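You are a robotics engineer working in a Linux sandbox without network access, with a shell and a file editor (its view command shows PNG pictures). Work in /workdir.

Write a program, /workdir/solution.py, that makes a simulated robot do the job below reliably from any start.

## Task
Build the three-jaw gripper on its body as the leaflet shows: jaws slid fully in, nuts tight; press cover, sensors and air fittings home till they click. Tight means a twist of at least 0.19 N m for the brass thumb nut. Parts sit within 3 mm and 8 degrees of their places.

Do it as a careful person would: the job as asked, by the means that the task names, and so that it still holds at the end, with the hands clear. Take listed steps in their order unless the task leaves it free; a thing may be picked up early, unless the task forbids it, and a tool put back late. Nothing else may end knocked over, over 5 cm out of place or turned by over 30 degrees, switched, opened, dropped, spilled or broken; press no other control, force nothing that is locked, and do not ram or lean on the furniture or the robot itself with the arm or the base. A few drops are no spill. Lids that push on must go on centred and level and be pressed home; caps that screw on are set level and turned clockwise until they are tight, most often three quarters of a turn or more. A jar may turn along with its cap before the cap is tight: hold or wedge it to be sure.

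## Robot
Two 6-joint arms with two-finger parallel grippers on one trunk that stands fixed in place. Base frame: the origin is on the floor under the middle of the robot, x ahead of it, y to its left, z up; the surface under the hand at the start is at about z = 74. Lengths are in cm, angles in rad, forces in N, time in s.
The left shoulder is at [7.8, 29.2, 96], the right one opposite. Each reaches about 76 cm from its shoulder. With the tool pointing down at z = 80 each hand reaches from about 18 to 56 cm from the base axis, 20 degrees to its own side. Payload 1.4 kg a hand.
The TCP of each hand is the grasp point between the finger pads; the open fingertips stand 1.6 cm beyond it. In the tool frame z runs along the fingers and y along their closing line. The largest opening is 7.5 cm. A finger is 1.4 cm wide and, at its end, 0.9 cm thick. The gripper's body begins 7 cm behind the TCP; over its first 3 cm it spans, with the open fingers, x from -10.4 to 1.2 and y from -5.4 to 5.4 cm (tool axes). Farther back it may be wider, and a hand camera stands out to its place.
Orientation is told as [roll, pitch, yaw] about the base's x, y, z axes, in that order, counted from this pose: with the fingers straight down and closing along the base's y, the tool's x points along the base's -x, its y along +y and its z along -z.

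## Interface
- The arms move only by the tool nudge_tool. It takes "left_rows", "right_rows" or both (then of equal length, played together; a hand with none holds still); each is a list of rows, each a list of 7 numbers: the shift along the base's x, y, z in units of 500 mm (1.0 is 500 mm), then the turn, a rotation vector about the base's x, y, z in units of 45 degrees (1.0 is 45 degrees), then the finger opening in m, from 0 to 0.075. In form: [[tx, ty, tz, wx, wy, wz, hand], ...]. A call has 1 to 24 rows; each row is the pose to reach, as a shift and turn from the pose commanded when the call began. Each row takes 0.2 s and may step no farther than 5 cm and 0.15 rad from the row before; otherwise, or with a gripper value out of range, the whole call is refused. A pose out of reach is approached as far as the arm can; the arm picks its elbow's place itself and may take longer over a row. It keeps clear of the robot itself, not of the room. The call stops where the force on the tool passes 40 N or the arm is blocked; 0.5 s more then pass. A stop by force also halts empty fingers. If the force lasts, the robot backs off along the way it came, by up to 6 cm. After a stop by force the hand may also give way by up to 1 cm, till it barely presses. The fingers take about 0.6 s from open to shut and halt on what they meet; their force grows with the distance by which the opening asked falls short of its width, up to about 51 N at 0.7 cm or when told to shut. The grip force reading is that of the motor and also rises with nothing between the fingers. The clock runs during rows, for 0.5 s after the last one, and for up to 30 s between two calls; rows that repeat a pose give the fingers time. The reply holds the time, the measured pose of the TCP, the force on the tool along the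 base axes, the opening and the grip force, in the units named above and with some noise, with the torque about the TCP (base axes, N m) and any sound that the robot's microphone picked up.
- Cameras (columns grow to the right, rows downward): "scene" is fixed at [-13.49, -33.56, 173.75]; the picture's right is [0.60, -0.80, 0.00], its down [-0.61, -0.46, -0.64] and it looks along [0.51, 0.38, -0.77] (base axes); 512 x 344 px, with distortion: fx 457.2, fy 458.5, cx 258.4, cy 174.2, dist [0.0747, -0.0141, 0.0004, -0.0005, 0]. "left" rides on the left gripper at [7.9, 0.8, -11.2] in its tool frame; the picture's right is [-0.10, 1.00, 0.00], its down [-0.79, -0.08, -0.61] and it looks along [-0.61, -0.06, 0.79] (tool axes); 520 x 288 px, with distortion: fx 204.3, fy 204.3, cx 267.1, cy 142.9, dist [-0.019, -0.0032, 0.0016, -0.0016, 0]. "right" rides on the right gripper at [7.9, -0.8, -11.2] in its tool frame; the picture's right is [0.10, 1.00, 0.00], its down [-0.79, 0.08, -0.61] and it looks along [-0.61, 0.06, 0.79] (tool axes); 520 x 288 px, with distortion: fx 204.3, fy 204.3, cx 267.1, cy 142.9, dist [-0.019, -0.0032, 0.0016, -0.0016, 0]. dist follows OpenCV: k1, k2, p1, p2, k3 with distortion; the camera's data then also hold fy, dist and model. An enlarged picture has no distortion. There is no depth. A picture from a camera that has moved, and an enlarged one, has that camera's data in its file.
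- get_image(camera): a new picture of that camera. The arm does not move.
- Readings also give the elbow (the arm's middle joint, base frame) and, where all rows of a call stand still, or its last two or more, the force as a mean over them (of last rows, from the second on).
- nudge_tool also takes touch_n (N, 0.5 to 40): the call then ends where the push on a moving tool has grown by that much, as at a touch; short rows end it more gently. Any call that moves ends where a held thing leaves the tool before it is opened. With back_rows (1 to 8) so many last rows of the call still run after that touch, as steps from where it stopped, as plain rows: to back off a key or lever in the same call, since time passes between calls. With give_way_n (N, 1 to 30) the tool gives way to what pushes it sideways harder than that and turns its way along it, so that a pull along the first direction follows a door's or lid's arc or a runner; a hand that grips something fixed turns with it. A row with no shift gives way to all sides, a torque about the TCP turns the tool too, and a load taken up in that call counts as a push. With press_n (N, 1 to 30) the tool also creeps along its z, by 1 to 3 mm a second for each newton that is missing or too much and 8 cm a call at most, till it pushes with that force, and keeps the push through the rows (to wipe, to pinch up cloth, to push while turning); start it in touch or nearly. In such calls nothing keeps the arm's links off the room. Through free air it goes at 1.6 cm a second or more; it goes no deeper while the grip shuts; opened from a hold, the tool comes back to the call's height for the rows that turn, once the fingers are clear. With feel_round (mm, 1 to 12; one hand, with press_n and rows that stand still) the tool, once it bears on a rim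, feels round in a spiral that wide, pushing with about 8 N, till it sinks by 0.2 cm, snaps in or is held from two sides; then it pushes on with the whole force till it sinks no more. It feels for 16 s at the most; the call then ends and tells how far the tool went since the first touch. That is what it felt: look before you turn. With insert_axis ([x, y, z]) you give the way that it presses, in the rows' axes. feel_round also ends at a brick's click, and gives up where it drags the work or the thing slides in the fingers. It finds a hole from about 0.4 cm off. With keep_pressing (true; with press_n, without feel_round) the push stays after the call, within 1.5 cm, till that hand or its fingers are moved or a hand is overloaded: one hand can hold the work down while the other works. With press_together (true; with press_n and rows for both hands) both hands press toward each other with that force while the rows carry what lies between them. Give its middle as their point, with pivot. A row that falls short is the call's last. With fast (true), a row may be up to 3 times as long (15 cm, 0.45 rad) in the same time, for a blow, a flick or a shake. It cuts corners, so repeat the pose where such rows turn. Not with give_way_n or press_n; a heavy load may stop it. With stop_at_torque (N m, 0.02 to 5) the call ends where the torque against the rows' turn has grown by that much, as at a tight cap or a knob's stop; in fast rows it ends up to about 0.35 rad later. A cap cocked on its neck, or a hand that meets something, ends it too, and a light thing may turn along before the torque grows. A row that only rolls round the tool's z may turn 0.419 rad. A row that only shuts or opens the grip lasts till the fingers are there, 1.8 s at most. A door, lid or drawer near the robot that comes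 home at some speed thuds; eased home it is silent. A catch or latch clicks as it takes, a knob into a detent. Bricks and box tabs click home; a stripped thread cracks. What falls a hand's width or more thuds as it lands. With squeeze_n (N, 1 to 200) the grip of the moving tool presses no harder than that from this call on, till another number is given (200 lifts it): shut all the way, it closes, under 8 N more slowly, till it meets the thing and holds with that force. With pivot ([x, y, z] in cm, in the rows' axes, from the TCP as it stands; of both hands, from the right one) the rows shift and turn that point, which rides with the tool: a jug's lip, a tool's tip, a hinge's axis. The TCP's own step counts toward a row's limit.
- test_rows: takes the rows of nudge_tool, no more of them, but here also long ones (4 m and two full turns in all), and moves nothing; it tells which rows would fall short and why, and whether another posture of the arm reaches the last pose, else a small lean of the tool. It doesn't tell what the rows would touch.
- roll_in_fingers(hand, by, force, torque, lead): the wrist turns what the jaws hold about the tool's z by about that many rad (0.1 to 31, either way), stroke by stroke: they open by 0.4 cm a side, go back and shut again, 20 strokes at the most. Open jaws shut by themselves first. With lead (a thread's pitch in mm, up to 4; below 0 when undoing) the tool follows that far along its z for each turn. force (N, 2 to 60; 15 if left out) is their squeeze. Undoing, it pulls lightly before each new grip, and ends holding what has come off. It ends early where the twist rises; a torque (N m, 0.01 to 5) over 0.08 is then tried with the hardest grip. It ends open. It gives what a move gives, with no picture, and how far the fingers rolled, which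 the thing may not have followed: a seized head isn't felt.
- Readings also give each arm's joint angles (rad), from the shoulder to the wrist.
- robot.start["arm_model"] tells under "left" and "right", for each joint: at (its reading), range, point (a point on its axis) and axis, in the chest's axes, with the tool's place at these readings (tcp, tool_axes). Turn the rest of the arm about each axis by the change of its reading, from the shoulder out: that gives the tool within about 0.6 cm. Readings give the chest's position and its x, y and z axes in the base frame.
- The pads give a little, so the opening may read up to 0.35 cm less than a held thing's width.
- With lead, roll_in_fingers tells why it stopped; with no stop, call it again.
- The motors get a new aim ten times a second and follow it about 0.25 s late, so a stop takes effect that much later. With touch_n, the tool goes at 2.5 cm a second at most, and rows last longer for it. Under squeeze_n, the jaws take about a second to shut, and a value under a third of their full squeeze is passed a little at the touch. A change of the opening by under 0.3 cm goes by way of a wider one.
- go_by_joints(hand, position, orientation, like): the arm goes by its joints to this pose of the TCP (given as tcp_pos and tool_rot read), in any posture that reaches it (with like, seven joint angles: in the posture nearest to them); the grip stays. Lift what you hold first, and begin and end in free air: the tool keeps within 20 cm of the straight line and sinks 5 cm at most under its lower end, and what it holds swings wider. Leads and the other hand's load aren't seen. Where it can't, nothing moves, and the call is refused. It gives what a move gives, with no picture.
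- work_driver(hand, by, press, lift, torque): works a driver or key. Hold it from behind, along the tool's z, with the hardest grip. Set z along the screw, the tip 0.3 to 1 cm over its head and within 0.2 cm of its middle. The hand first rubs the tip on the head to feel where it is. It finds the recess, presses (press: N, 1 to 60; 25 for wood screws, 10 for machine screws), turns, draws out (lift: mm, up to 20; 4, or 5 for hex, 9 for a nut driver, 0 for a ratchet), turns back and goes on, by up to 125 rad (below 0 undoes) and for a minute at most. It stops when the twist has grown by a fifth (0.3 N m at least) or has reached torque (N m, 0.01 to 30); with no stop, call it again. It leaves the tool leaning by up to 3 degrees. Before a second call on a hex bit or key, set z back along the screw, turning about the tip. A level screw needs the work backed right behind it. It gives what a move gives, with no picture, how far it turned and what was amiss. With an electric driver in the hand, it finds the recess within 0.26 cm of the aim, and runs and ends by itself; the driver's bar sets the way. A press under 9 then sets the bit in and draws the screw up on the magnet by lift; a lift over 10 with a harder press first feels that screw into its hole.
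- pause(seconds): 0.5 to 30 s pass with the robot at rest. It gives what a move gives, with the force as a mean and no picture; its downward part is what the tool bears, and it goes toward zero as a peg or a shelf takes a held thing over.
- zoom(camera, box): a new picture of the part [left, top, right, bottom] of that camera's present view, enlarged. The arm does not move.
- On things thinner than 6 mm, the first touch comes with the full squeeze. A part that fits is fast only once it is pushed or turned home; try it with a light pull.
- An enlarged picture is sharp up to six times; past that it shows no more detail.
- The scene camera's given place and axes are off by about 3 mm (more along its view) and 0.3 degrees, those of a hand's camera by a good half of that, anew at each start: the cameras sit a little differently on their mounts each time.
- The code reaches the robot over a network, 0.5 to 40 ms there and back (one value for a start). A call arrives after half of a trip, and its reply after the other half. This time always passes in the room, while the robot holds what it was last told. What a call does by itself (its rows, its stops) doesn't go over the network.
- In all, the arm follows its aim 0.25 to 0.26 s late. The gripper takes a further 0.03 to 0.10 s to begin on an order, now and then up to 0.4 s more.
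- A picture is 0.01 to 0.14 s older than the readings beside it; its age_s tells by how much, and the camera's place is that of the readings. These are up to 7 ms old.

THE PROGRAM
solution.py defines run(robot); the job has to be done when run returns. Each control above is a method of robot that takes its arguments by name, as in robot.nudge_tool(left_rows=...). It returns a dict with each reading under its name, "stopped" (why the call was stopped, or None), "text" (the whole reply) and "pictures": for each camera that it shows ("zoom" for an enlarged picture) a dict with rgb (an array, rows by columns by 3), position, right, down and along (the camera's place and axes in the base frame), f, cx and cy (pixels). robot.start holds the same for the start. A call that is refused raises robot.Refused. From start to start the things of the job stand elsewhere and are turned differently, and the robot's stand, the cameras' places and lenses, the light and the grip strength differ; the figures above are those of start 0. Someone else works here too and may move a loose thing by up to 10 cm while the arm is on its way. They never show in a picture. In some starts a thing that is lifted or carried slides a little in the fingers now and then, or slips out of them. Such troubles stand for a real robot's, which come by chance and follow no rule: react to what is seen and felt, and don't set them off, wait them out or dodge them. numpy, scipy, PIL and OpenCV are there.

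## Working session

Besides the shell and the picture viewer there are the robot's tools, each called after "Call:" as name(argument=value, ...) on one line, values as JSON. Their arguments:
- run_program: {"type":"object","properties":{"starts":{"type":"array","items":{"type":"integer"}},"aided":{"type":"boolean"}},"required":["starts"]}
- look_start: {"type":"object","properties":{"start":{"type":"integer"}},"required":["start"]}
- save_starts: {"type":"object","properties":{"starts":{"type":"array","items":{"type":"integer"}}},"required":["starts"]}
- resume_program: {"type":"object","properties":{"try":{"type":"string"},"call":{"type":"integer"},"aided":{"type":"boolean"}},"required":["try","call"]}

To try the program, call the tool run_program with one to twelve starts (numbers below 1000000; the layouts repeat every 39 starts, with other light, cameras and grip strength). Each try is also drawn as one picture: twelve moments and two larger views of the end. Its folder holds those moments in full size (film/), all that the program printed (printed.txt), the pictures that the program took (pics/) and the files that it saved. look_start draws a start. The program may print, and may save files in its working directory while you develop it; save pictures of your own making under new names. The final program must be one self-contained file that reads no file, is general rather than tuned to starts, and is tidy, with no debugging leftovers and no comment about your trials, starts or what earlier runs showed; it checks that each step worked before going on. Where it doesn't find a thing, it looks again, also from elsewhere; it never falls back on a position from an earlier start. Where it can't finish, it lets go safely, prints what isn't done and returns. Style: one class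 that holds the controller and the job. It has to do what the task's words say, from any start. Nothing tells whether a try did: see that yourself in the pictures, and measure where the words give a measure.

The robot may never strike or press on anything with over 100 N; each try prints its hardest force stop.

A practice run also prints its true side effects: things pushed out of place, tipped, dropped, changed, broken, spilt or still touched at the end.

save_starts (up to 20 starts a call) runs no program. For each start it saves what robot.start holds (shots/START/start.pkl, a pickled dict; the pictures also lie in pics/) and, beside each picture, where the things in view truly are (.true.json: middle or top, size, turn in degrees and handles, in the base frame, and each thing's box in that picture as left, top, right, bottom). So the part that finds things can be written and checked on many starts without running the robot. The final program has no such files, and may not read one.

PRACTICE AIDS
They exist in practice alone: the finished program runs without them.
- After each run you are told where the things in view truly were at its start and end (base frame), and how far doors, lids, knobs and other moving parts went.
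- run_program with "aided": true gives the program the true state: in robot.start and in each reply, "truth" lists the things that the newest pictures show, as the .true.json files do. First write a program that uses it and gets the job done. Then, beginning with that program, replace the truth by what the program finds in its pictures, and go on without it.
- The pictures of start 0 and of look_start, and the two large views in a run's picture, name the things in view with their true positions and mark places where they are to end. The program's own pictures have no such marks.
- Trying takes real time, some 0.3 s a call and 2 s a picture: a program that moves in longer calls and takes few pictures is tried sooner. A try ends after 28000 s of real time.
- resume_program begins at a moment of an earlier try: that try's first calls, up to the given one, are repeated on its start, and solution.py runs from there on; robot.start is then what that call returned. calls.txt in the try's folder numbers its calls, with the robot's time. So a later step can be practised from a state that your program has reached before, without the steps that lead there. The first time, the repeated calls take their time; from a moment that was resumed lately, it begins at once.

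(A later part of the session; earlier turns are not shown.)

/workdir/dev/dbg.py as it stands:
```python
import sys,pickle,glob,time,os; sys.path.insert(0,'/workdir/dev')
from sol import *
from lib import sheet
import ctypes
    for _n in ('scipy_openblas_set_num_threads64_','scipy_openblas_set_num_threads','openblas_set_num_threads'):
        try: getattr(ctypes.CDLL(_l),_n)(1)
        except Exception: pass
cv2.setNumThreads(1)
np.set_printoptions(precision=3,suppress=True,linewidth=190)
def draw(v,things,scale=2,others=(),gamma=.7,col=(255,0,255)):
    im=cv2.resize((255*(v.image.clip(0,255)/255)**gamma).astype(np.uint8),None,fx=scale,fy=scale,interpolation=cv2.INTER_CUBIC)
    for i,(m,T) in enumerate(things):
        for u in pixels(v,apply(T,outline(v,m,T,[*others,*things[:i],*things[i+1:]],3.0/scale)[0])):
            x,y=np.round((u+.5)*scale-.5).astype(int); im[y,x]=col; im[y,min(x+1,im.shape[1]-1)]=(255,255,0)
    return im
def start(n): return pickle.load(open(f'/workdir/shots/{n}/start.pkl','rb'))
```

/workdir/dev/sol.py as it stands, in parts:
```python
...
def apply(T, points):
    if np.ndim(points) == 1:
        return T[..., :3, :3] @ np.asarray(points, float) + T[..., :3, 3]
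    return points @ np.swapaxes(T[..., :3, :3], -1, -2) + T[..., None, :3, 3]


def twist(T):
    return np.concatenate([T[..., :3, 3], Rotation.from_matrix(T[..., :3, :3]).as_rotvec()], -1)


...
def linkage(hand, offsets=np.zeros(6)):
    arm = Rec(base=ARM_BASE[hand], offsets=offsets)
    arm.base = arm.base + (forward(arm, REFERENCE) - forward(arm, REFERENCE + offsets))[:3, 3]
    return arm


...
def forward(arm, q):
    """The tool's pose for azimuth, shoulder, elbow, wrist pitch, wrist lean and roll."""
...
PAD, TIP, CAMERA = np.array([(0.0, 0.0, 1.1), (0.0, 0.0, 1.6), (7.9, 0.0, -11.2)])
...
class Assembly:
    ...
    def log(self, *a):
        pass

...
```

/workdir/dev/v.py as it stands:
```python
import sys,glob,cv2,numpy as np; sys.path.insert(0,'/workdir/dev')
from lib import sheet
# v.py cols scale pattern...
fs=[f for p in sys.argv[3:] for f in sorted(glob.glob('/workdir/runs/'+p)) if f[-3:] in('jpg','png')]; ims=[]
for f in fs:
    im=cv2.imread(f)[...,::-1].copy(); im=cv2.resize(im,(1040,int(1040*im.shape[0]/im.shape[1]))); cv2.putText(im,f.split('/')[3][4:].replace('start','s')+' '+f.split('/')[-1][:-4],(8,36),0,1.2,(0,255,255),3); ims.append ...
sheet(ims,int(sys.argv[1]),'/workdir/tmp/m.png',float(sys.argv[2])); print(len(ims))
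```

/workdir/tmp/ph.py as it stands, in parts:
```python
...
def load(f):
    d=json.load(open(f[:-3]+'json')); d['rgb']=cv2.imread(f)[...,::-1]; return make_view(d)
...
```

```bash
cd /workdir; cat dev/harness.py | head -90; python3 - <<'E'
import pickle
for run,rng in (('047_start188',range(1266,1277)),('047_start194',range(1319,1329))):
    m=pickle.load(open(f'runs/{run}/moves.pkl','rb'))
    print(type(m),len(m)); print(m[0] if not isinstance(m,dict) else list(m)[:3])
E
```

```text
import sys; sys.path.insert(0,'/workdir/dev')
from dbg import *
import sol,traceback
class Counting:
    def __init__(s,r): s._r=r; s.n=0; s.start=r.start; s.Refused=r.Refused
    def __getattr__(s,k):
        f=getattr(s._r,k)
        def g(**kw):
            s.n+=1; r=f(**kw); s.last=(k,kw); return r
        return g
class Dbg(Assembly):
    def __init__(s,robot):
        os.makedirs('v',exist_ok=True); s.k=0; s.f=open('log.txt','w',buffering=1); s.moves=[]; s.t0=time.time(); c=Counting(robot); c.start={**c.start,'pictures':c.start['pictures'] if len(c.start.get('pictures',{}))==3 else start(0)['pictures']}; super().__init__(c)
    def log(s,*a): print(f"[{s.robot.n} {s.reply.get('t',0):.0f}s]",*[np.round(x,3) if isinstance(x,(np.ndarray,float)) else x for x in a],file=s.f)
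    def show(s,view,tag,things,*a):
        things=[t for t in things if t[1] is not None]; s.k+=1; name=f'v/{s.k:03d}_{tag}'
        cv2.imwrite(name+'.jpg',draw(view,things,1.0 if 0 else 2)[...,::-1],[1,88]); s.log(name,*a)
        d=dict(view.__dict__); d['image']=cv2.imencode('.png',view.image.astype(np.uint8))[1]; d['covers']=[(-2*m.points[0,1],T) for m,T in view.covers[:1]]
        pickle.dump((d,[T for _,T in things],dict(body=s.body,leaflet=s.leaflet,built=[(p.kind.name,p.T) for p in s.built])),open(name+'.pkl','wb'))
    def play(s,arm,joints,**kw):
        q0=arm.q
        try: super().play(arm,joints,**kw)
        finally:
            s.moves.append((arm.hand,q0,np.array(joints),arm.q,arm.force,arm.torque,s.robot.n))
            if s.reply.get('heard'): s.log('HEARD',s.reply['heard'])
    def recover(s,t):
        if not isinstance(t,Trouble): s.log('TROUBLE BUG',''.join(traceback.format_exception(t))[-900:])
        super().recover(t)
    def checkpoint(s,tag):
        K={k.name:k for k in KINDS}; d={k:v for k,v in s.__dict__.items() if k not in('robot','f','moves','t0','reply')}
        pickle.dump(d,open(f'cp_{tag}.pkl','wb')); s.log('CHECKPOINT',tag)
    def restore(s,f):
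        K={k.name:k for k in KINDS}; d=pickle.load(open(glob.glob('/workdir/runs/'+f)[0],'rb')); rep=s.reply; s.__dict__.update(d)
        s.loose=[Rec(**p.__dict__) for p in s.loose]; s.built=[Rec(**p.__dict__) for p in s.built]
        for p in s.loose+s.built+[a.held for a in s.arms if a.held]: p.kind=K[p.kind.name]
        for p in s.built:
            if hasattr(p,'goal'): p.goal=Rec(**p.goal.__dict__); p.goal.kind=p.kind
        if hasattr(s,'g'): s.g=Rec(**s.g.__dict__); s.g.kind=K[s.g.kind.name]
        for a in s.arms: a.__dict__.setdefault('load',np.zeros(6)); a.__dict__.setdefault('shunned',[])
        s.note(rep)
    def close(s):
        pickle.dump((s.moves,[(a.sights,a.mount,a.offsets) for a in s.arms],s.body),open('moves.pkl','wb')); print('real',round(time.time()-s.t0),'cpu',round(time.process_time()))
def loadview(f):
    d,Ts,w=pickle.load(open(f,'rb')); d['image']=cv2.imdecode(d['image'],1).astype(np.float32); d['covers']=[(fingers(round(x,2)),T) for x,T in d['covers']]; return Rec(**d),Ts,Rec(**w)
<class 'tuple'> 3
[('left', array([ 0.31292983,  0.09673578,  1.40804934, -1.49770536,  0.01033563,
       -0.31092386]), array([[ 3.91142037e-01,  1.23978933e-01,  1.39323549e+00,
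        -1.53495912e+00,  3.04669339e-03, -2.66149237e-01],
       [ 4.64381243e-01,  1.37226971e-01,  1.38541875e+00,
        -1.56622440e+00,  1.75728526e-03, -2.27360320e-01],
       [ 5.37658599e-01,  1.50481910e-01,  1.37759795e+00,
        -1.59750596e+00,  4.67205468e-04, -1.88551198e-01],
       [ 6.10987347e-01,  1.63746145e-01,  1.36977166e+00,
        -1.62880947e+00, -8.23779110e-04, -1.49714857e-01],
       [ 6.84372808e-01,  1.77020639e-01,  1.36193931e+00,
        -1.66013718e+00, -2.11576213e-03, -1.10848480e-01],
       [ 7.57831969e-01,  1.90308464e-01,  1.35409910e+00,
        -1.69149636e+00, -3.40904267e-03, -7.19430705e-02],
       [ 8.31372344e-01,  2.03610980e-01,  1.34625022e+00,
        -1.72289021e+00, -4.70375303e-03, -3.29946479e-02],
       [ 9.05000000e-01,  2.16929284e-01,  1.33839203e+00,
        -1.75432132e+00, -6.00000000e-03,  6.00000000e-03]]), array([ 9.00617064e-01,  2.09898338e-01,  1.33521761e+00, -1.73751897e+00,
       -3.13332768e-04, -1.58641698e-03]), array([-1.2, -3.4, -0.1]), array([-0.07,  0.06, -0.01]), 1), ('right', array([ 0.15912476,  0.04420673,  1.54347191, -1.59868701,  0.00777713,
       -0.15912568]), array([[ 1.34695508e-02,  7.90599513e-02,  1.51039343e+00,
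        -1.62462826e+00,  7.38924277e-04, -1.32284710e-01],
       [-1.27527094e-01,  1.00224630e-01,  1.48398905e+00,
        -1.64453777e+00, -2.95585481e-04, -1.11056265e-01],
       [-2.67496527e-01,  1.21235117e-01,  1.45777704e+00,
        -1.66430224e+00, -1.32255846e-03, -8.99824773e-02],
       [-4.03124881e-01,  1.41593975e-01,  1.43237797e+00,
        -1.68345373e+00, -2.31768040e-03, -6.95622821e-02],
       [-5.34211603e-01,  1.61271098e-01,  1.40782942e+00,
        -1.70196391e+00, -3.27947984e-03, -4.98258745e-02],
       [-6.61533368e-01,  1.80383073e-01,  1.38398592e+00,
        -1.71994246e+00, -4.21365532e-03, -3.06563186e-02],
       [-7.84783234e-01,  1.98883824e-01,  1.36090497e+00,
        -1.73734603e+00, -5.11795478e-03, -1.20998276e-02],
       [-9.05000000e-01,  2.16929284e-01,  1.33839203e+00,
        -1.75432132e+00, -6.00000000e-03,  6.00000000e-03]]), array([-0.90051528,  0.20754639,  1.35356669, -1.75455108, -0.00292586,
        0.0054097 ]), array([-2.6,  5. , -1.4]), array([ 0.06,  0.02, -0.06]), 3), ('left', array([ 9.00653241e-01,  2.08804326e-01,  1.33631411e+00, -1.74639853e+00,
        7.02491589e-05,  3.39568381e-04]), array([[ 7.79364569e-01,  1.67883303e-01,  1.39944438e+00,
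        -1.80886902e+00,  7.01648617e-03,  7.48600149e-03],
       [ 6.63711637e-01,  1.46834137e-01,  1.44650386e+00,
        -1.86342498e+00,  8.03312617e-03,  8.97222788e-03],
       [ 5.48042505e-01,  1.25782023e-01,  1.49356992e+00,
        -1.91798858e+00,  9.04990858e-03,  1.04586624e-02],
       [ 4.32358487e-01,  1.04727199e-01,  1.54064205e+00,
        -1.97255921e+00,  1.00668218e-02,  1.19452883e-02],
       [ 3.16660913e-01,  8.36699082e-02,  1.58771968e+00,
        -2.02713622e+00,  1.10838543e-02,  1.34320884e-02],
       [ 2.00951125e-01,  6.26103941e-02,  1.63480229e+00,
        -2.08171900e+00,  1.21009941e-02,  1.49190454e-02],
       [ 8.52304760e-02,  4.15489035e-02,  1.68188932e+00,
        -2.13630691e+00,  1.31182293e-02,  1.64061420e-02],
       [-3.04996686e-02,  2.04856846e-02,  1.72898021e+00,
        -2.19089929e+00,  1.41355481e-02,  1.78933606e-02],
       [-1.46237935e-01, -5.79012504e-04,  1.77607441e+00,
        -2.24549550e+00,  1.51529382e-02,  1.93806836e-02],
       [-2.61982941e-01, -2.16449363e-02,  1.82317135e+00,
        -2.30009490e+00,  1.61703876e-02,  2.08680932e-02],
       [-3.77733299e-01, -4.27118340e-02,  1.87027047e+00,
        -2.35469682e+00,  1.71878840e-02,  2.23555716e-02],
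       [-4.93487614e-01, -6.37794520e-02,  1.91737119e+00,
        -2.40930060e+00,  1.82054152e-02,  2.38431009e-02],
       [-6.09244487e-01, -8.48475356e-02,  1.96447296e+00,
        -2.46390559e+00,  1.92229689e-02,  2.53306630e-02],
       [-7.25002518e-01, -1.05915830e-01,  2.01157520e+00,
        -2.51851113e+00,  2.02405328e-02,  2.68182400e-02]]), array([-0.71536419, -0.10339255,  2.01462456, -2.51634183,  0.01351344,
        0.02654668]), array([ 3.2, -1.5,  1. ]), array([ 0.  ,  0.09, -0.05]), 7), ('left', array([-0.71831437, -0.10211949,  2.01926067, -2.49639972,  0.04668698,
       -0.04404622]), array([[-0.72867897,  0.00491438,  1.88589729, -2.40359729,  0.06572247,
         0.06564732],
       [-0.73345751,  0.08649822,  1.76972757, -2.31853541,  0.07863494,
         0.17657011],
       [-0.73826658,  0.16860343,  1.65281544, -2.23292993,  0.09162992,
         0.28820176],
       [-0.74310515,  0.25121245,  1.53518591, -2.14679916,  0.10470464,
         0.40051842],
       [-0.74797268,  0.33431564,  1.41685272, -2.06015315,  0.11785757,
         0.51350695],
       [-0.75287177,  0.41795788,  1.29775197, -1.97294512,  0.13109582,
         0.62722837],
       [-0.75779866,  0.5020746 ,  1.17797559, -1.88524237,  0.14440916,
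         0.74159491],
       [-0.7627585 ,  0.58675389,  1.05739814, -1.79695307,  0.15781155,
         0.85672634],
       [-0.76774541,  0.67189532,  0.93616264, -1.70818193,  0.17128708,
         0.97248609]]), array([-0.75880364,  0.64863767,  0.96575109, -1.72866968,  0.16184505,
        0.9594013 ]), array([-6.3,  6.5, -2.9]), array([-0.06, -0.04, -0.09]), 11), ('left', array([-0.76322337,  0.65291181,  0.95011072, -1.7238085 ,  0.16564187,
        0.96818957]), array([[-0.76257947,  0.69104433,  0.90656601, -1.69688267,  0.15124775,
         0.84566264],
       [-0.76058421,  0.70907853,  0.88389171, -1.68426093,  0.14006875,
         0.72654884],
       [-0.75871821,  0.72712547,  0.86120138, -1.67163027,  0.12888184,
         0.60735081],
       [-0.75843276,  0.74518522,  0.83849494, -1.65899065,  0.11768699,
         0.48806821],
       [-0.75814712,  0.76325783,  0.81577234, -1.64634203,  0.10648417,
         0.36870069],
       [-0.75786127,  0.78134334,  0.79303352, -1.63368438,  0.09527336,
         0.24924792],
       [-0.75757522,  0.79944182,  0.7702784 , -1.62101766,  0.08405451,
         0.12970957],
       [-0.75728894,  0.8175548 ,  0.74750504, -1.60834079,  0.07282667,
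         0.0100754 ],
       [-0.75700244,  0.83568169,  0.72471419, -1.59565417,  0.0615902 ,
        -0.10965069],
       [-0.75671573,  0.85382168,  0.70190687, -1.58295839,  0.05034561,
        -0.22946327],
       [-0.75642881,  0.87197481,  0.67908303, -1.57025342,  0.03909288,
        -0.34936263],
       [-0.75614169,  0.89014112,  0.65624262, -1.55753922,  0.02783198,
        -0.46934905],
       [-0.75585436,  0.90832066,  0.63338558, -1.54481577,  0.01656288,
        -0.58942281],
       [-0.75556681,  0.92651345,  0.61051187, -1.53208303,  0.00528556,
        -0.70958415],
       [-0.75527906,  0.94471955,  0.58762144, -1.51934099, -0.006     ,
        -0.82983335]]), array([-7.58766568e-01,  9.15703022e-01,  6.28535605e-01, -1.54510959e+00,
       -9.04465583e-04, -8.20974448e-01]), array([-9.4,  8. , -2.9]), array([ 0.  , -0.06,  0.11]), 15), ('left', array([-0.76109069,  0.92370741,  0.61046232, -1.53758298,  0.00310221,
       -0.81782424]), array([[-0.67690913,  0.80884003,  0.78423325, -1.65363468, -0.11689358,
        -0.89400203],
       [-0.59611634,  0.70113157,  0.96566978, -1.77362994, -0.23027459,
        -0.96137816],
       [-0.51575008,  0.59399174,  1.14614846, -1.89299171, -0.34305704,
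        -1.02839859],
       [-0.4361579 ,  0.48788388,  1.32488878, -2.0112038 , -0.45475316,
        -1.09477348],
       [-0.35754594,  0.38308279,  1.50142781, -2.12796004, -0.56507369,
        -1.16033093]]), array([-0.36249733,  0.38871217,  1.51143059, -2.13603295, -0.55764025,
       -1.15003134]), array([ 8. , -3.1,  0.8]), array([0.12, 0.07, 0.04]), 18), ('left', array([-0.36173795,  0.38923168,  1.51011516, -2.13431671, -0.55916252,
       -1.15086886]), array([[-0.40694138,  0.38004844,  1.51116498, -2.14984323, -0.48181594,
        -1.01007278],
       [-0.44645683,  0.37693603,  1.52283992, -2.17404109, -0.40889517,
        -0.87127792],
       [-0.48606931,  0.37381598,  1.53454352, -2.19829836, -0.33579535,
        -0.7321423 ],
       [-0.52568219,  0.37069589,  1.54624725, -2.22255588, -0.26269478,
        -0.59300522],
       [-0.56519955,  0.36758333,  1.55792275, -2.2467549 , -0.18977049,
        -0.45420367],
       [-0.60452987,  0.3644855 ,  1.56954299, -2.27083939, -0.11719136,
        -0.31605909],
       [-0.64358936,  0.361409  ,  1.58108321, -2.29475803, -0.04511202,
        -0.17886577],
       [-0.68230456,  0.35835962,  1.59252172, -2.31846584,  0.026332  ,
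        -0.04288173],
       [-0.72061405,  0.35534219,  1.60384035, -2.34192521,  0.09702732,
         0.09167727],
       [-0.75846919,  0.35236055,  1.61502474, -2.36510635,  0.16688419,
         0.2246404 ],
       [-0.79583404,  0.34941753,  1.62606428, -2.38798725,  0.23583629,
         0.35588143],
       [-0.83268458,  0.34651502,  1.63695187, -2.41055321,  0.30383931,
         0.485316  ],
       [-0.86900744,  0.34365407,  1.64768354, -2.43279603,  0.37086855,
         0.61289711],
       [-0.89968986,  0.37848425,  1.66855751, -2.47264049,  0.42748909,
         0.72066667]]), array([-0.89898409,  0.36340766,  1.6665684 , -2.47114162,  0.4246294 ,
        0.71790834]), array([-2. ,  5.2,  2.3]), array([-0.01,  0.08, -0.13]), 21), ('left', array([-0.89685611,  0.36820376,  1.66432541, -2.46917465,  0.42464254,
        0.716253  ]), array([[-0.79763663,  0.33511884,  1.62482512, -2.40224903,  0.39400299,
         0.6698615 ],
       [-0.69107537,  0.32725477,  1.60550544, -2.36101433,  0.36901675,
         0.62678466],
       [-0.58378206,  0.31933668,  1.58605305, -2.31949636,  0.34385886,
         0.5834119 ],
       [-0.47563495,  0.31135558,  1.56644585, -2.27764801,  0.31850078,
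         0.53969399],
       [-0.36631723,  0.30328809,  1.54662643, -2.23534669,  0.29286821,
         0.49550287],
       [-0.25602797,  0.2951489 ,  1.52663086, -2.19266941,  0.26700784,
         0.450919  ],
       [-0.14468906,  0.28693225,  1.50644499, -2.14958597,  0.24090136,
         0.40591083],
       [-0.03221336,  0.27863171,  1.48605302, -2.10606264,  0.21452831,
         0.3604431 ],
       [ 0.08160417,  0.27023214,  1.46541777, -2.06202008,  0.18784064,
         0.31443296],
       [ 0.19706315,  0.26171143,  1.44448493, -2.01734234,  0.16076809,
         0.26775926],
       [ 0.31401675,  0.25308042,  1.42328111, -1.97208625,  0.13334508,
         0.22048137],
       [ 0.43259932,  0.2443292 ,  1.40178196, -1.92619982,  0.10554012,
         0.17254499],
       [ 0.55296243,  0.23544658,  1.37995999, -1.87962439,  0.07731765,
         0.12388882],
       [ 0.67527761,  0.22641989,  1.35778411, -1.8322936 ,  0.04863747,
         0.07444354],
       [ 0.79973954,  0.21723478,  1.33521902, -1.7841321 ,  0.01945393,
         0.02413045],
       [ 0.9265699 ,  0.20787489,  1.31222453, -1.73505412, -0.01028496,
        -0.02714007]]), array([ 0.92661844,  0.2305515 ,  1.31055058, -1.73866668, -0.00283978,
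       -0.02395693]), array([ 0.7, -0.1, -2.7]), array([0.07, 0.01, 0.02]), 25), ('right', array([-0.90512254,  0.20808725,  1.34784137, -1.75428217, -0.0041769 ,
        0.00403958]), array([[-0.77947453,  0.16736849,  1.39944276, -1.80834783, -0.00713136,
        -0.00765399],
       [-0.66392958,  0.14580405,  1.44650142, -1.86238347, -0.0082629 ,
        -0.00930825],
       [-0.54836659,  0.12423625,  1.49356743, -1.91642753, -0.00939463,
        -0.01096277],
       [-0.43278702,  0.10266535,  1.54064019, -1.97047935, -0.01052651,
        -0.01261753],
       [-0.31719237,  0.08109164,  1.5877191 , -2.02453823, -0.01165855,
        -0.01427251],
       [-0.20158413,  0.0595154 ,  1.63480354, -2.07860345, -0.01279072,
< truncated lines 244-23819 >
....14199145],
       [-1.22581467,  0.89547913,  0.92210369, -1.77493014,  0.65578295,
        -1.22889436],
       [-1.24277953,  0.94196599,  0.89391934, -1.76989941,  0.70177543,
        -1.3154524 ],
       [-1.25969588,  0.98831992,  0.86581557, -1.76488305,  0.74763639,
        -1.40176294],
       [-1.2680404 ,  1.03527334,  0.88621922, -1.81876316,  0.77025877,
        -1.44433836]]), array([-1.26746823,  1.03195804,  0.85955268, -1.79495953,  0.75476702,
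       -1.43029641]), array([-0.4,  2.2,  1.9]), array([-0.06,  0.09,  0.03]), 1312), ('left', array([-1.26494753,  1.02998864,  0.86899556, -1.80198395,  0.75443923,
       -1.43454983]), array([[-1.26933629,  1.05072422,  0.89060507, -1.83937331,  0.75982867,
        -1.430616  ],
       [-1.25302941,  1.01924694,  0.90907392, -1.83514243,  0.74619674,
        -1.41809751],
       [-1.27696941,  1.08308694,  0.86651392, -1.86972243,  0.77811674,
        -1.45001751],
       [-1.25554941,  1.02596694,  0.90459392, -1.83878243,  0.74955674,
        -1.42145751],
       [-1.27444941,  1.07636694,  0.87099392, -1.86608243,  0.77475674,
        -1.44665751],
       [-1.25806941,  1.03268694,  0.90011392, -1.84242243,  0.75291674,
        -1.42481751],
       [-1.27192941,  1.06964694,  0.87547392, -1.86244243,  0.77139674,
        -1.44329751],
       [-1.26058941,  1.03940694,  0.89563392, -1.84606243,  0.75627674,
        -1.42817751],
       [-1.26940941,  1.06292694,  0.87995392, -1.85880243,  0.76803674,
        -1.43993751],
       [-1.26310941,  1.04612694,  0.89115392, -1.84970243,  0.75963674,
        -1.43153751],
       [-1.26688941,  1.05620694,  0.88443392, -1.85516243,  0.76467674,
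        -1.43657751],
       [-1.26562941,  1.05284694,  0.88667392, -1.85334243,  0.76299674,
        -1.43489751]]), array([-1.26626771,  1.04766151,  0.89222328, -1.85851183,  0.75884047,
       -1.43382486]), array([-0.2,  0.4, -0.4]), array([-0.07,  0.04,  0.01]), 1316), ('left', array([-1.26626771,  1.04766151,  0.89222328, -1.85851183,  0.75884047,
       -1.43382486]), array([[-1.27159531,  1.06443277,  0.90293876, -1.87121812,  0.76749134,
        -1.42747584],
       [-1.27183835,  1.07299263,  0.9066352 , -1.87964511,  0.76862467,
        -1.4271181 ],
       [-1.27183552,  1.07847739,  0.90837241, -1.88686746,  0.76862491,
        -1.427122  ],
       [-1.2718327 ,  1.08405185,  0.90993578, -1.89400568,  0.76862515,
        -1.4271259 ],
       [-1.27182987,  1.08971088,  0.91133431, -1.90106363,  0.76862539,
        -1.4271298 ],
       [-1.27182705,  1.09545376,  0.91256851, -1.90804109,  0.76862563,
        -1.4271337 ]]), array([-1.26969533,  1.07274745,  0.9098619 , -1.89774349,  0.76367895,
       -1.43008041]), array([-1.4,  6.4,  4.4]), array([-0.02,  0.2 ,  0.02]), 1319), ('left', array([-1.26969533,  1.07274745,  0.9098619 , -1.89774349,  0.76367895,
       -1.43008041]), array([[-1.26683515,  1.11532202,  0.91772643, -1.91809958,  0.71723273,
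        -1.43300923],
       [-1.26683357,  1.13521646,  0.92944385, -1.92813246,  0.67066459,
        -1.43289812]]), array([-1.27008928,  1.08785301,  0.90761805, -1.90931979,  0.75519383,
       -1.43251143]), array([-0.2,  1.4,  7.1]), array([ 0.06,  0.03, -0.02]), 1320), ('left', array([-1.27008928,  1.08785301,  0.90761805, -1.90931979,  0.75519383,
       -1.43251143]), array([[-1.2668337 ,  1.14617724,  0.93067302, -1.93642743,  0.65514181,
        -1.43286019]]), array([-1.26799397,  1.0905521 ,  0.90562339, -1.9093127 ,  0.75501365,
       -1.43348789]), array([-1.2,  7.5,  9.5]), array([0.04, 0.12, 0.  ]), 1321), ('left', array([-1.26799397,  1.0905521 ,  0.90562339, -1.9093127 ,  0.75501365,
       -1.43348789]), array([[-1.26683591,  1.14879383,  0.93363628, -1.9366179 ,  0.60857335,
        -1.43274384]]), array([-1.26809591,  1.08941747,  0.90705972, -1.91165094,  0.75119151,
       -1.43457589]), array([-0.6, -0.6,  9.5]), array([ 0.15, -0.09,  0.03]), 1322), ('left', array([-1.26809591,  1.08941747,  0.90705972, -1.91165094,  0.75119151,
       -1.43457589]), array([[-1.26683591,  1.15987156,  0.9388519 , -1.94074487,  0.57752783,
        -1.43266832],
       [-1.26683591,  1.17094928,  0.94406751, -1.94487185,  0.54648232,
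        -1.4325928 ]]), array([-1.26686298,  1.09631252,  0.91185326, -1.92525682,  0.74728876,
       -1.43654033]), array([-0.9, -0.2, 11.3]), array([ 0.04, -0.09,  0.01]), 1323), ('left', array([-1.26686298,  1.09631252,  0.91185326, -1.92525682,  0.74728876,
       -1.43654033]), array([[-1.26686298,  1.09631252,  0.91185326, -1.92525682,  0.74728876,
        -1.43654033]]), array([-1.26706133,  1.09624662,  0.91198738, -1.9251326 ,  0.74728082,
       -1.43626153]), array([-0.9,  1.6, 10.9]), array([ 0.07, -0.09,  0.05]), 1324), ('left', array([-1.26706133,  1.09624662,  0.91198738, -1.9251326 ,  0.74728082,
       -1.43626153]), array([[-1.26686298,  1.09631268,  0.91185326, -1.92525583,  0.74728876,
        -1.43654033],
       [-1.26686298,  1.09631268,  0.91185326, -1.92525583,  0.74728876,
        -1.43654033]]), array([-1.27079462,  1.12645565,  0.89914471, -1.91405945,  0.71735993,
       -1.43097436]), array([ 0.1, -1.6,  1.1]), array([ 0.03, -0.11,  0.  ]), 1325), ('left', array([-1.27079462,  1.12645565,  0.89914471, -1.91405945,  0.71735993,
       -1.43097436]), array([[-1.27079462,  1.12645565,  0.89914471, -1.91405945,  0.71735993,
        -1.43097436]]), array([-1.27104069,  1.12338627,  0.90500813, -1.91993151,  0.70955735,
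       -1.43408485]), array([ 0.6, -1.9,  0.4]), array([ 0.04, -0.16, -0.02]), 1326), ('left', array([-1.27104069,  1.12338627,  0.90500813, -1.91993151,  0.70955735,
       -1.43408485]), array([[-1.27079462,  1.12645578,  0.89914471, -1.9140585 ,  0.71735993,
        -1.43097436],
       [-1.27079462,  1.12645578,  0.89914471, -1.9140585 ,  0.71735993,
        -1.43097436]]), array([-1.27081531,  1.12429514,  0.90297822, -1.91786246,  0.70844704,
       -1.43357103]), array([-0.2, -2.4,  0.1]), array([ 0.08, -0.09, -0.01]), 1327), ('left', array([-1.27081531,  1.12429514,  0.90297822, -1.91786246,  0.70844704,
       -1.43357103]), array([[-1.27087494,  1.09029108,  0.89928079, -1.88679008,  0.70770827,
        -1.43803976],
       [-1.27092624,  1.06911936,  0.89016819, -1.86449394,  0.70405638,
        -1.4391031 ],
       [-1.27093947,  1.04997527,  0.88540771, -1.84097208,  0.70244704,
        -1.43957103],
       [-1.27093947,  1.03259298,  0.87819839, -1.81638047,  0.70244704,
        -1.43957103],
       [-1.27093947,  1.01621326,  0.86909196, -1.79089432,  0.70244704,
        -1.43957103]]), array([-1.26995954,  1.02839185,  0.89021711, -1.80671484,  0.67857865,
       -1.44417014]), array([-1.1,  7.4, -1. ]), array([-0.05,  0.04, -0.01]), 1328), ('left', array([-1.26995954,  1.02839185,  0.89021711, -1.80671484,  0.67857865,
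       -1.44417014]), array([[-1.23948069,  0.96670731,  0.84027587, -1.71631011,  0.6938667 ,
        -1.41035962],
       [-1.16470948,  0.93862382,  0.87314839, -1.72612244,  0.66950474,
        -1.36149172],
       [-1.08997086,  0.91055257,  0.89201268, -1.73111302,  0.6451534 ,
        -1.31264511],
       [-1.015497  ,  0.88258076,  0.91081015, -1.73250921,  0.62088833,
        -1.26397154],
       [-0.94102314,  0.85460895,  0.92960761, -1.7339054 ,  0.59662325,
        -1.21529797],
       [-0.86675615,  0.82671484,  0.94835287, -1.7352977 ,  0.57242558,
        -1.1667596 ],
       [-0.79252339,  0.79883359,  0.96708948, -1.73668937,  0.54823906,
        -1.11824361],
       [-0.71840099,  0.77099379,  0.98579824, -1.73807897,  0.5240885 ,
        -1.06979974],
       [-0.64435242,  0.74318172,  1.00448836, -1.73946718,  0.499962  ,
        -1.02140413],
       [-0.57034621,  0.71538556,  1.02316779, -1.7408546 ,  0.47584929,
        -0.9730362 ],
       [-0.49642421,  0.68762102,  1.04182596, -1.74224044,  0.45176403,
        -0.92472331],
       [-0.42250673,  0.65985819,  1.060483  , -1.74362619,  0.42768023,
        -0.87641338],
       [-0.34865291,  0.63211926,  1.07912397, -1.74501076,  0.40361718,
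        -0.82814504],
       [-0.27479908,  0.60438033,  1.09776493, -1.74639532,  0.37955413,
        -0.7798767 ],
       [-0.20095235,  0.57664407,  1.11640411, -1.74777975,  0.35549338,
        -0.731613  ],
       [-0.12710743,  0.54890848,  1.13504283, -1.74916414,  0.33143323,
        -0.68335049],
       [-0.05323557,  0.52116278,  1.15368835, -1.75054904,  0.3073643 ,
        -0.63507037],
       [ 0.02066066,  0.49340793,  1.17234002, -1.7519344 ,  0.28328743,
        -0.58677432],
       [ 0.09458571,  0.46564225,  1.19099897, -1.7533203 ,  0.25920117,
        -0.53845943],
       [ 0.16859457,  0.43784509,  1.20967907, -1.75470776,  0.2350876 ,
        -0.49008977],
       [ 0.24260343,  0.41004794,  1.22835916, -1.75609523,  0.21097404,
        -0.44172011],
       [ 0.31678572,  0.38218564,  1.24708304, -1.75748595,  0.18680396,
        -0.3932371 ],
       [ 0.39096974,  0.35432269,  1.26580735, -1.7588767 ,  0.16263332,
        -0.34475296],
       [ 0.46532823,  0.32639421,  1.2845757 , -1.76027073,  0.13840584,
        -0.2961548 ],
       [ 0.53975131,  0.29844148,  1.30336035, -1.76166596,  0.11415731,
        -0.24751441],
       [ 0.61431956,  0.27043422,  1.32218164, -1.76306392,  0.08986148,
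        -0.19877916],
       [ 0.68904715,  0.24236711,  1.34104315, -1.76446486,  0.06551374,
        -0.14993976],
       [ 0.76386126,  0.21426751,  1.3599265 , -1.76586742,  0.04113781,
        -0.10104381],
       [ 0.83896052,  0.1860608 ,  1.37888182, -1.76727533,  0.01666896,
        -0.0519615 ],
       [ 0.91405978,  0.1578541 ,  1.39783713, -1.76868325, -0.00779988,
        -0.0028792 ]]), array([ 0.92260839,  0.14117206,  1.44311335, -1.81491727, -0.00628501,
       -0.02954654]), array([ 1.5,  0.9, -0.3]), array([ 0.06,  0.06, -0.03]), 1332), ('right', array([-0.8716828 ,  0.23629462,  1.30076402, -1.74695469, -0.00971068,
       -0.03437176]), array([[-7.46302109e-01,  2.65368179e-01,  1.33324415e+00,
        -1.78351224e+00, -5.12759846e-03, -2.52987089e-02],
       [-6.31076328e-01,  2.72860173e-01,  1.35411173e+00,
        -1.81187699e+00, -3.72982490e-03, -2.42558758e-02],
       [-5.16362140e-01,  2.80318903e-01,  1.37488666e+00,
        -1.84011581e+00, -2.33825736e-03, -2.32748241e-02],
       [-4.02088744e-01,  2.87748973e-01,  1.39558177e+00,
        -1.86824612e+00, -9.52036934e-04, -2.22975422e-02],
       [-2.88187836e-01,  2.95154824e-01,  1.41620942e+00,
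        -1.89628473e+00,  4.29664936e-04, -2.13234459e-02],
       [-1.74593243e-01,  3.02540758e-01,  1.43678159e+00,
        -1.92424794e+00,  6.58974170e-04, -2.03519692e-02],
       [-6.12405834e-02,  3.09910962e-01,  1.45730995e+00,
        -1.95215159e+00,  8.55410058e-04, -1.93825616e-02],
       [ 5.19330656e-02,  3.17269526e-01,  1.47780589e+00,
        -1.98001118e+00,  1.05153573e-03, -1.84146849e-02],
       [ 1.64989472e-01,  3.24620467e-01,  1.49828060e+00,
        -2.00784190e+00,  1.24745822e-03, -1.74478108e-02],
       [ 2.77989545e-01,  3.31967746e-01,  1.51874510e+00,
        -2.03565876e+00,  1.44328309e-03, -1.64814186e-02],
       [ 3.90993626e-01,  3.39315285e-01,  1.53921034e+00,
        -2.06347660e+00,  1.63911490e-03, -1.55149920e-02],
       [ 5.04061760e-01,  3.46666988e-01,  1.55968717e+00,
        -2.09131022e+00,  1.83505771e-03, -1.45480177e-02],
       [ 6.17253968e-01,  3.54026759e-01,  1.58018647e+00,
        -2.11917437e+00,  2.03121554e-03, -1.35799822e-02]]), array([ 6.09662822e-01,  3.54697675e-01,  1.56094304e+00, -2.10369212e+00,
        1.28806387e-02, -1.30817273e-05]), array([3.5, 1.5, 1.9]), array([0.03, 0.1 , 0.04]), 1334), ('right', array([ 0.61200772,  0.35299511,  1.57736081, -2.11569372,  0.01184432,
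       -0.00728761]), array([[ 5.85513005e-01,  4.48171374e-01,  1.39653848e+00,
        -2.03167507e+00, -2.35735685e-03, -1.24441573e-02],
       [ 5.61782884e-01,  5.50929610e-01,  1.21136879e+00,
        -1.94926807e+00, -5.98494067e-04, -1.12044117e-02],
       [ 5.35265251e-01,  6.65758573e-01,  1.00444774e+00,
        -1.85718095e+00,  1.36697749e-03, -9.81903664e-03]]), array([ 0.54048922,  0.65669205,  1.00341367, -1.85433142,  0.00681969,
       -0.00979182]), array([-9.5, -6. , -3.5]), array([ 0.06, -0.09,  0.06]), 1337), ('right', array([ 0.53944123,  0.6564484 ,  1.00301531, -1.85369093,  0.00682646,
       -0.0097443 ]), array([[ 6.05851658e-01,  7.58260674e-01,  8.46333100e-01,
        -1.79157027e+00, -2.35333603e-03, -1.16095577e-02],
       [ 6.67398667e-01,  8.52229404e-01,  6.85711540e-01,
        -1.72491932e+00, -1.48661180e-03, -8.60679384e-03]]), array([ 0.66452028,  0.83361172,  0.70034244, -1.72736032,  0.00298087,
       -0.00883751]), array([-11.2,  -8. ,  -2.1]), array([ 0.1 , -0.06, -0.07]), 1340), ('right', array([ 0.66670529,  0.84211791,  0.68889181, -1.72435477,  0.00281241,
       -0.01001066]), array([[ 0.59553559,  0.78081664,  0.78198513, -1.8507931 , -0.01006452,
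        -0.01303317],
       [ 0.53370622,  0.73742753,  0.86421389, -1.96460483, -0.0111676 ,
        -0.01146041]]), array([ 0.5348732 ,  0.7529772 ,  0.86063564, -1.96072058, -0.00601678,
       -0.01475779]), array([9.5, 6.6, 1.6]), array([-0.02,  0.05, -0.04]), 1343), ('right', array([ 0.5337375 ,  0.75322255,  0.86180455, -1.96215563, -0.00727033,
       -0.01558418]), array([[ 0.45217115,  0.70798823,  0.89020039, -1.94044832, -0.00572172,
        -0.0212056 ],
       [ 0.36950873,  0.67814189,  0.9165462 , -1.92812372, -0.0062835 ,
        -0.02226837],
       [ 0.28563159,  0.64785695,  0.94327916, -1.91561801, -0.00685354,
        -0.02334677],
       [ 0.20044115,  0.61709784,  0.97043069, -1.90291649, -0.0074325 ,
        -0.02444205],
       [ 0.11353535,  0.58571936,  0.99812893, -1.88995922, -0.00802312,
        -0.02555939],
       [ 0.02487997,  0.55370919,  1.02638479, -1.8767411 , -0.00862563,
        -0.02669922],
       [-0.0654655 ,  0.52108877,  1.05517931, -1.86327099, -0.00923963,
        -0.02786078],
       [-0.15765305,  0.48780326,  1.08456092, -1.84952624, -0.00986615,
        -0.02904602],
       [-0.25185393,  0.45379081,  1.11458422, -1.83548131, -0.01050634,
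        -0.03025715],
       [-0.34826136,  0.41898165,  1.14531078, -1.82110739, -0.01116154,
        -0.03149664],
       [-0.44709345,  0.38329704,  1.17681011, -1.80637196, -0.01183321,
        -0.03276732],
       [-0.54859671,  0.34664796,  1.2091608 , -1.79123827, -0.01221838,
        -0.03407233],
       [-0.6531348 ,  0.30890312,  1.24247872, -1.77565211, -0.01231987,
        -0.03541636],
       [-0.76087081,  0.27000363,  1.27681588, -1.75958915, -0.01242447,
        -0.03680151],
       [-0.87211318,  0.22983813,  1.31227056, -1.74300341, -0.01253247,
        -0.03823173]]), array([-0.86802598,  0.23993279,  1.31238994, -1.75328254, -0.01635258,
       -0.04591246]), array([ 5.4, -3.7,  2. ]), array([-0.04,  0.03, -0.07]), 1346)]
```

```bash
cd /workdir; python3 - <<'E'
import pickle,sys,numpy as np
sys.path.insert(0,'dev')
from sol import *
np.set_printoptions(precision=2,suppress=True,linewidth=200)
m,cal,body=pickle.load(open('runs/047_start188/moves.pkl','rb'))
print(twist(body))
arm=linkage('right',cal[1][2])
for hand,q0,J,q,f,t,n in m:
    if 1268<=n<=1276 or 1286<=n<=1293:
        X=forward(arm,q); A=forward(arm,J[-1])
        print(n,hand,len(J),'at',X[:3,3],'aim',A[:3,3],'z',X[:3,2],'x',X[:3,0],'f',f,'cam',apply(X,CAMERA),'q',q)
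E
python3 dev/v.py 3 0.6 '047_start188/v/47[5-9]*.jpg' '047_start188/v/48[1-2]*.jpg'
```

```text
[44.09 -0.12 74.    0.    0.    0.  ]
1268 right 3 at [ 28.14 -11.81  80.25] aim [ 28.01 -11.88  79.99] z [-0.01  0.72 -0.69] x [-0.01 -0.69 -0.72] f [-0.5  1.7  3.5] cam [ 28.16 -25.37  82.25] q [ 0.4   0.13  2.36 -2.87  0.73  1.02]
1270 right 3 at [ 28.08 -11.81  77.64] aim [ 27.9  -11.87  77.26] z [-0.01  0.72 -0.69] x [-0.01 -0.69 -0.72] f [-0.3  0.   2.7] cam [ 28.09 -25.37  79.64] q [ 0.4   0.25  2.39 -3.02  0.73  1.02]
1272 right 2 at [ 28.01 -11.94  75.81] aim [ 27.93 -12.    75.63] z [-0.01  0.72 -0.69] x [-0.01 -0.69 -0.72] f [-2.5  0.4  4.9] cam [ 28.01 -25.5   77.81] q [ 0.4   0.34  2.4  -3.12  0.74  1.02]
1273 right 11 at [ 28.12 -11.94  75.58] aim [ 28.29 -11.79  75.51] z [ 0.    0.72 -0.69] x [-0.   -0.69 -0.72] f [-1.4  1.   1. ] cam [ 28.07 -25.5   77.58] q [ 0.4   0.35  2.41 -3.14  0.73  1.02]
1274 right 1 at [ 28.12 -11.94  75.58] aim [ 28.12 -11.94  75.58] z [ 0.    0.72 -0.69] x [-0.   -0.69 -0.72] f [-0.8  0.9  0.6] cam [ 28.07 -25.5   77.58] q [ 0.4   0.35  2.41 -3.14  0.73  1.02]
1275 right 2 at [ 28.12 -11.94  75.58] aim [ 28.12 -11.94  75.58] z [ 0.    0.72 -0.69] x [-0.   -0.69 -0.72] f [-0.6 -0.6  0.6] cam [ 28.07 -25.5   77.58] q [ 0.4   0.35  2.41 -3.14  0.73  1.02]
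1276 right 6 at [ 28.02 -11.9   80.65] aim [ 28.45 -11.8   81.05] z [ 0.    0.72 -0.69] x [-0.   -0.69 -0.72] f [ 0.6 -0.1 -2. ] cam [ 28.01 -25.45  82.67] q [ 0.4   0.1   2.37 -2.86  0.73  1.02]
1286 right 3 at [ 28.19 -11.82  77.48] aim [ 28.01 -11.86  77.25] z [-0.13  0.73 -0.68] x [-0.14 -0.69 -0.71] f [ 0.5 -0.1  2.9] cam [ 28.54 -25.38  79.43] q [ 0.36  0.35  2.23 -2.77  0.81  1.04]
1288 right 2 at [ 28.13 -11.89  75.89] aim [ 27.97 -11.88  75.56] z [-0.13  0.72 -0.68] x [-0.14 -0.69 -0.71] f [-2.  -1.   4.2] cam [ 28.48 -25.45  77.85] q [ 0.36  0.42  2.24 -2.84  0.81  1.04]
1289 right 11 at [ 28.06 -11.81  75.9 ] aim [ 28.4  -11.72  75.49] z [-0.14  0.73 -0.66] x [-0.16 -0.68 -0.72] f [-0.4 -3.3  5.4] cam [ 28.39 -25.4   77.66] q [ 0.35  0.42  2.23 -2.84  0.83  1.04]
1290 right 11 at [ 28.06 -11.81  75.87] aim [ 28.4  -11.72  75.49] z [-0.13  0.73 -0.67] x [-0.15 -0.68 -0.72] f [-2.1 -3.6  7.5] cam [ 28.35 -25.39  77.64] q [ 0.35  0.42  2.24 -2.85  0.83  1.04]
1291 right 11 at [ 28.08 -11.79  75.86] aim [ 28.4  -11.72  75.49] z [-0.14  0.74 -0.66] x [-0.16 -0.68 -0.72] f [-0.8 -5.8  9.7] cam [ 28.38 -25.37  77.62] q [ 0.35  0.43  2.23 -2.85  0.83  1.04]
1293 right 2 at [ 28.38 -11.7   75.77] aim [ 28.24 -11.75  75.67] z [-0.13  0.74 -0.67] x [-0.14 -0.68 -0.72] f [-1.9 -2.3  7.6] cam [ 28.71 -25.29  77.52] q [ 0.35  0.43  2.23 -2.86  0.83  1.05]
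7
```

View /workdir/tmp/m.png

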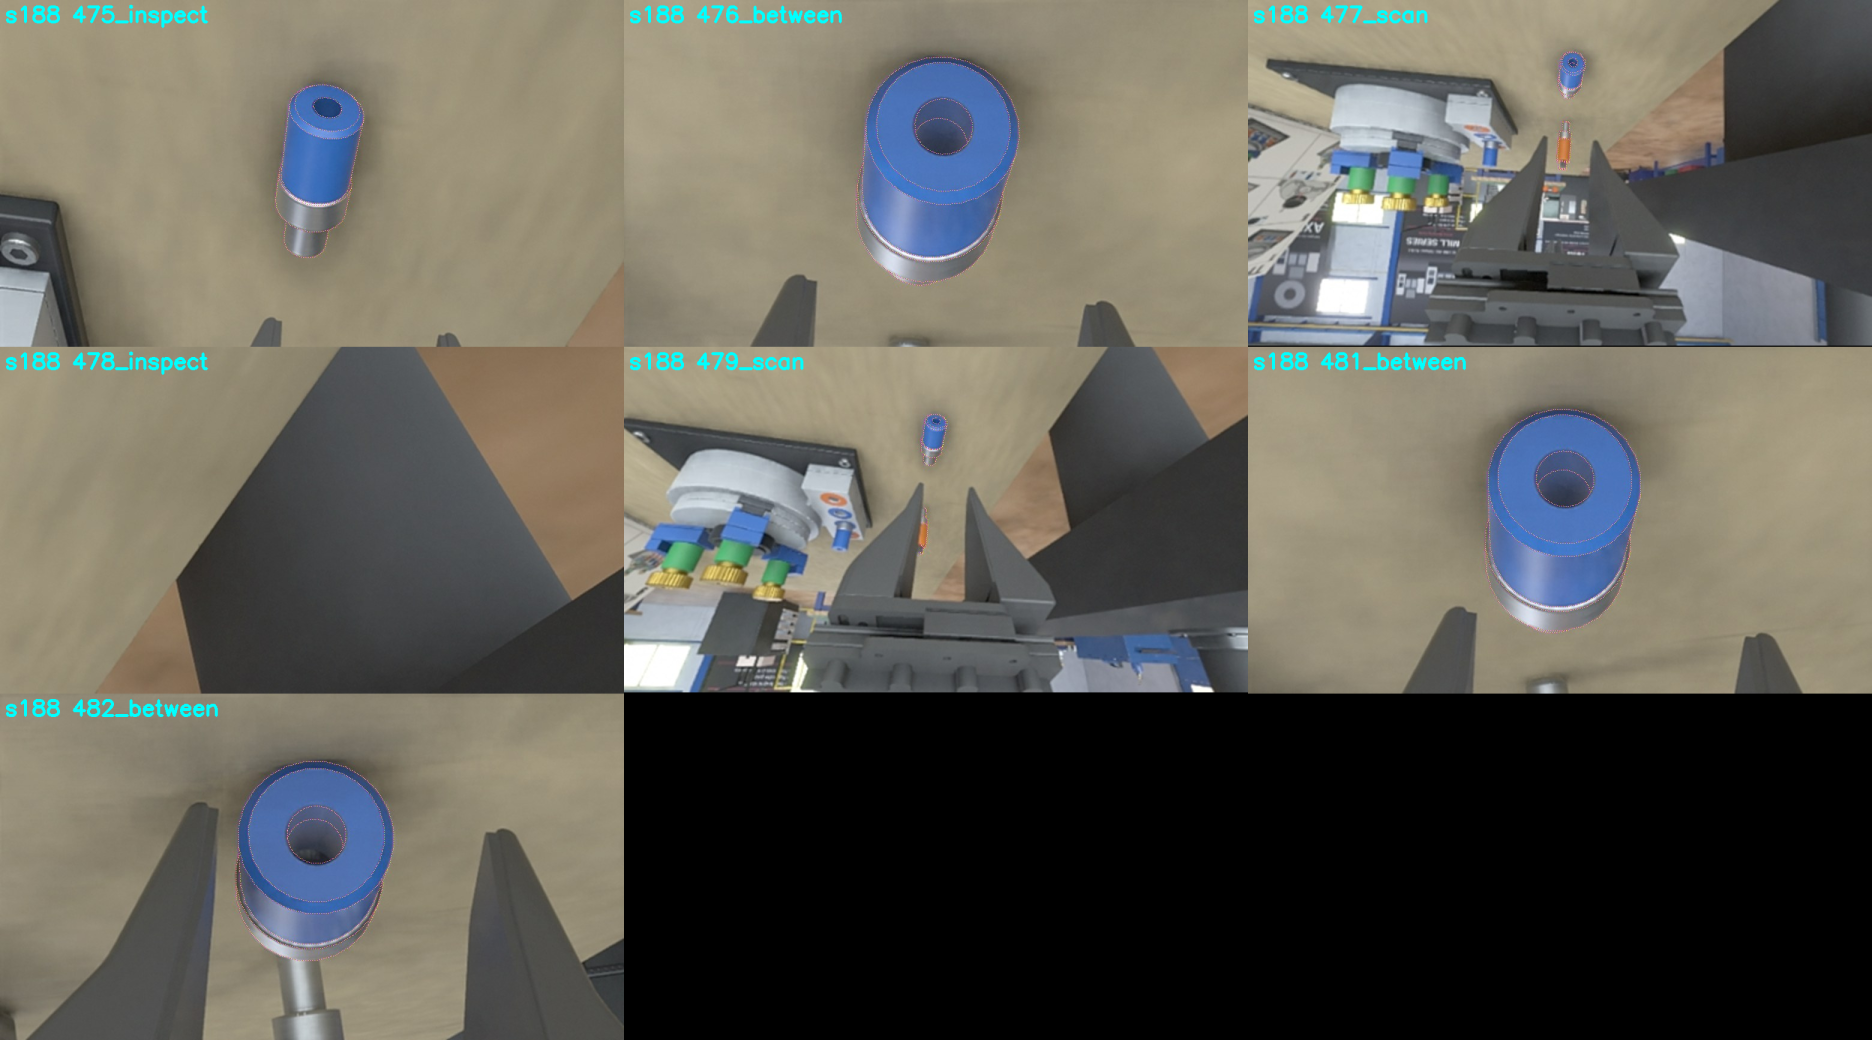

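```bash
cd /workdir; grep -h "SHORT ," runs/04[3-7]_start*/log.txt | cut -c1-190 | head -20; echo; for r in runs/04[367]_start*; do python3 - $r <<'E'
import sys,re,numpy as np
L=open(sys.argv[1]+'/log.txt').read().splitlines()
for k,l in enumerate(L):
    if '] reach [' in l and k+1<len(L) and '] reach [' not in L[k+1]:
        v=np.array(l.split('reach [')[1].rstrip(']').split(),float)
        if v[2]>0.25: print(sys.argv[1][5:],v,[x.split('] ',1)[1][:60] for x in L[k+1:k+3] if 'gripped' in x or 'TROUBLE' in x])
E
done; grep -c "gripped" runs/04[367]_start*/log.txt | awk -F: '{s+=$2} END{print s}'
```

```text
[525 726s] SHORT , approached as far as the arm can: row 16 (row 16: the arm would meet the robot's body; short by 0.9 cm and 0.0 rad)
[348 408s] SHORT , approached as far as the arm can: row 1 (row 1: the arm would meet the robot's body; short by 0.4 cm and 0.017 rad)
[1323 2100s] SHORT , approached as far as the arm can: row 2 (row 2: the arm would meet the robot's body; short by 0.7 cm and 0.017 rad)

043_start135 [0.097 0.022 0.275] ['gripped nut right 2.32 2.4 pitch 8.518']
043_start135 [ 0.225 -0.19   0.412] ['gripped nut left 2.34 2.4 pitch 43.538']
043_start135 [ 0.007 -0.068  0.394] ['gripped nut left 2.34 2.4 pitch 43.369']
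043_start142 [-0.013  0.069  0.294] ['gripped nut right 2.36 2.4 pitch 42.949']
046_start168 [0.1   0.086 0.275] ['gripped nut right 2.33 2.4 pitch 25.827']
047_start166 [-0.004 -0.042  0.347] ['gripped nut right 2.36 2.4 pitch 43.067']
047_start171 [ 0.06  -0.129  0.278] ['gripped nut left 2.3 2.4 pitch 8.518']
047_start188 [ 0.151 -0.113  0.299] ['gripped fitting left 1.33 1.5 pitch 16.034']
047_start188 [-0.059 -0.076  0.293] ['gripped nut right 2.31 2.4 pitch 8.647']
047_start188 [-0.326 -0.057  0.378] ['gripped fitting right 1.37 1.5 pitch 46.175']
2065
```

```bash
cd /workdir; grep -n "self\.log\|self\.show\|pickle\|open(\|truth\|print(" solution.py; grep -n "#" solution.py | cut -c1-150; python3 -c "import ast;ast.parse(open('solution.py').read())"; cmp solution.py tmp/release_048.py
```

```text
1986:        print(f"Trouble: {trouble}.")
2000:                print(f"Trouble: {more}.")
2033:            print("The gripper is built.")
2036:            print(f"Not finished: {trouble}.")
24:# ---------------------------------------------------------------------------------------------------- poses
71:# ------------------------------------------------------------------------------------------------- the arms
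72:# An arm has a base and joint offsets. Its joints truly stand off their readings by these offsets and by a sag; at
73:# the REFERENCE angles the tool is where it is read.
147:# --------------------------------------------------------------------------------------------------- shapes
148:# A solid's hull is a list of upright boxes with rounded corners: middle, half sizes, corner radius.
234:# ------------------------------------------------------------------------------------------------- the hand
235:# A finger looks like FINGER (sections along the tool's z: z, its two edges along x, its thickness) and touches
236:# things like STAIRS (boxes that reach back from z: z, the far edge along x, the thickness).
272:# ------------------------------------------------------------------------------------------------ the parts
273:# The body's frame: the origin on the table under the bore, x away from the ports.
358:# Where a part may be pinched: the pads' point on it, its width there, the turns about its axis (None: any) and the
359:# fingers' pitches in degrees. The steep ones serve to turn round and stand up a part that has fallen over.
374:# --------------------------------------------------------------------------------------------------- vision
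375:# A view has a camera pose T, a matrix K and an image. Things are pairs of a shape and its pose in the room.
619:    glare = maps["brass"] * (tone[..., 0] > 0.28) * (tone[..., 2] > -0.7)  # orange with its red cut off
725:# -------------------------------------------------------------------------------------------------- the job
727:STIFFNESS = np.array([80.0, 80.0, 80.0, 10.0, 10.0, 10.0])  # of the joints, in N m per rad
728:FRICTION = np.array([0.005, 0.014, 0.007, 0.006, 0.006, 0.006])  # how far each joint trails its aim
729:DITHER = np.array([-0.009, 0.024, -0.016, -0.013, 0.012, -0.012])  # a shake that just breaks the joints loose
732:MOUTH, FACE = 4.0, 3.5  # how far out of its seat a jaw stands with its nose before the slot, and at it
735:TIGHT = 0.19  # N m
787:    # ---- moving
952:    # ---- looking
1096:    # ---- keeping track of the loose parts
1177:    # ---- planning grips
1281:    # ---- taking
1525:    # ---- seeing the work
1600:    # ---- putting parts in
1704:        entered = face - 0.55  # a push on the face itself bends the arm by less than this
1756:    # ---- finishing what has been put in
1878:    # ---- the steps
```

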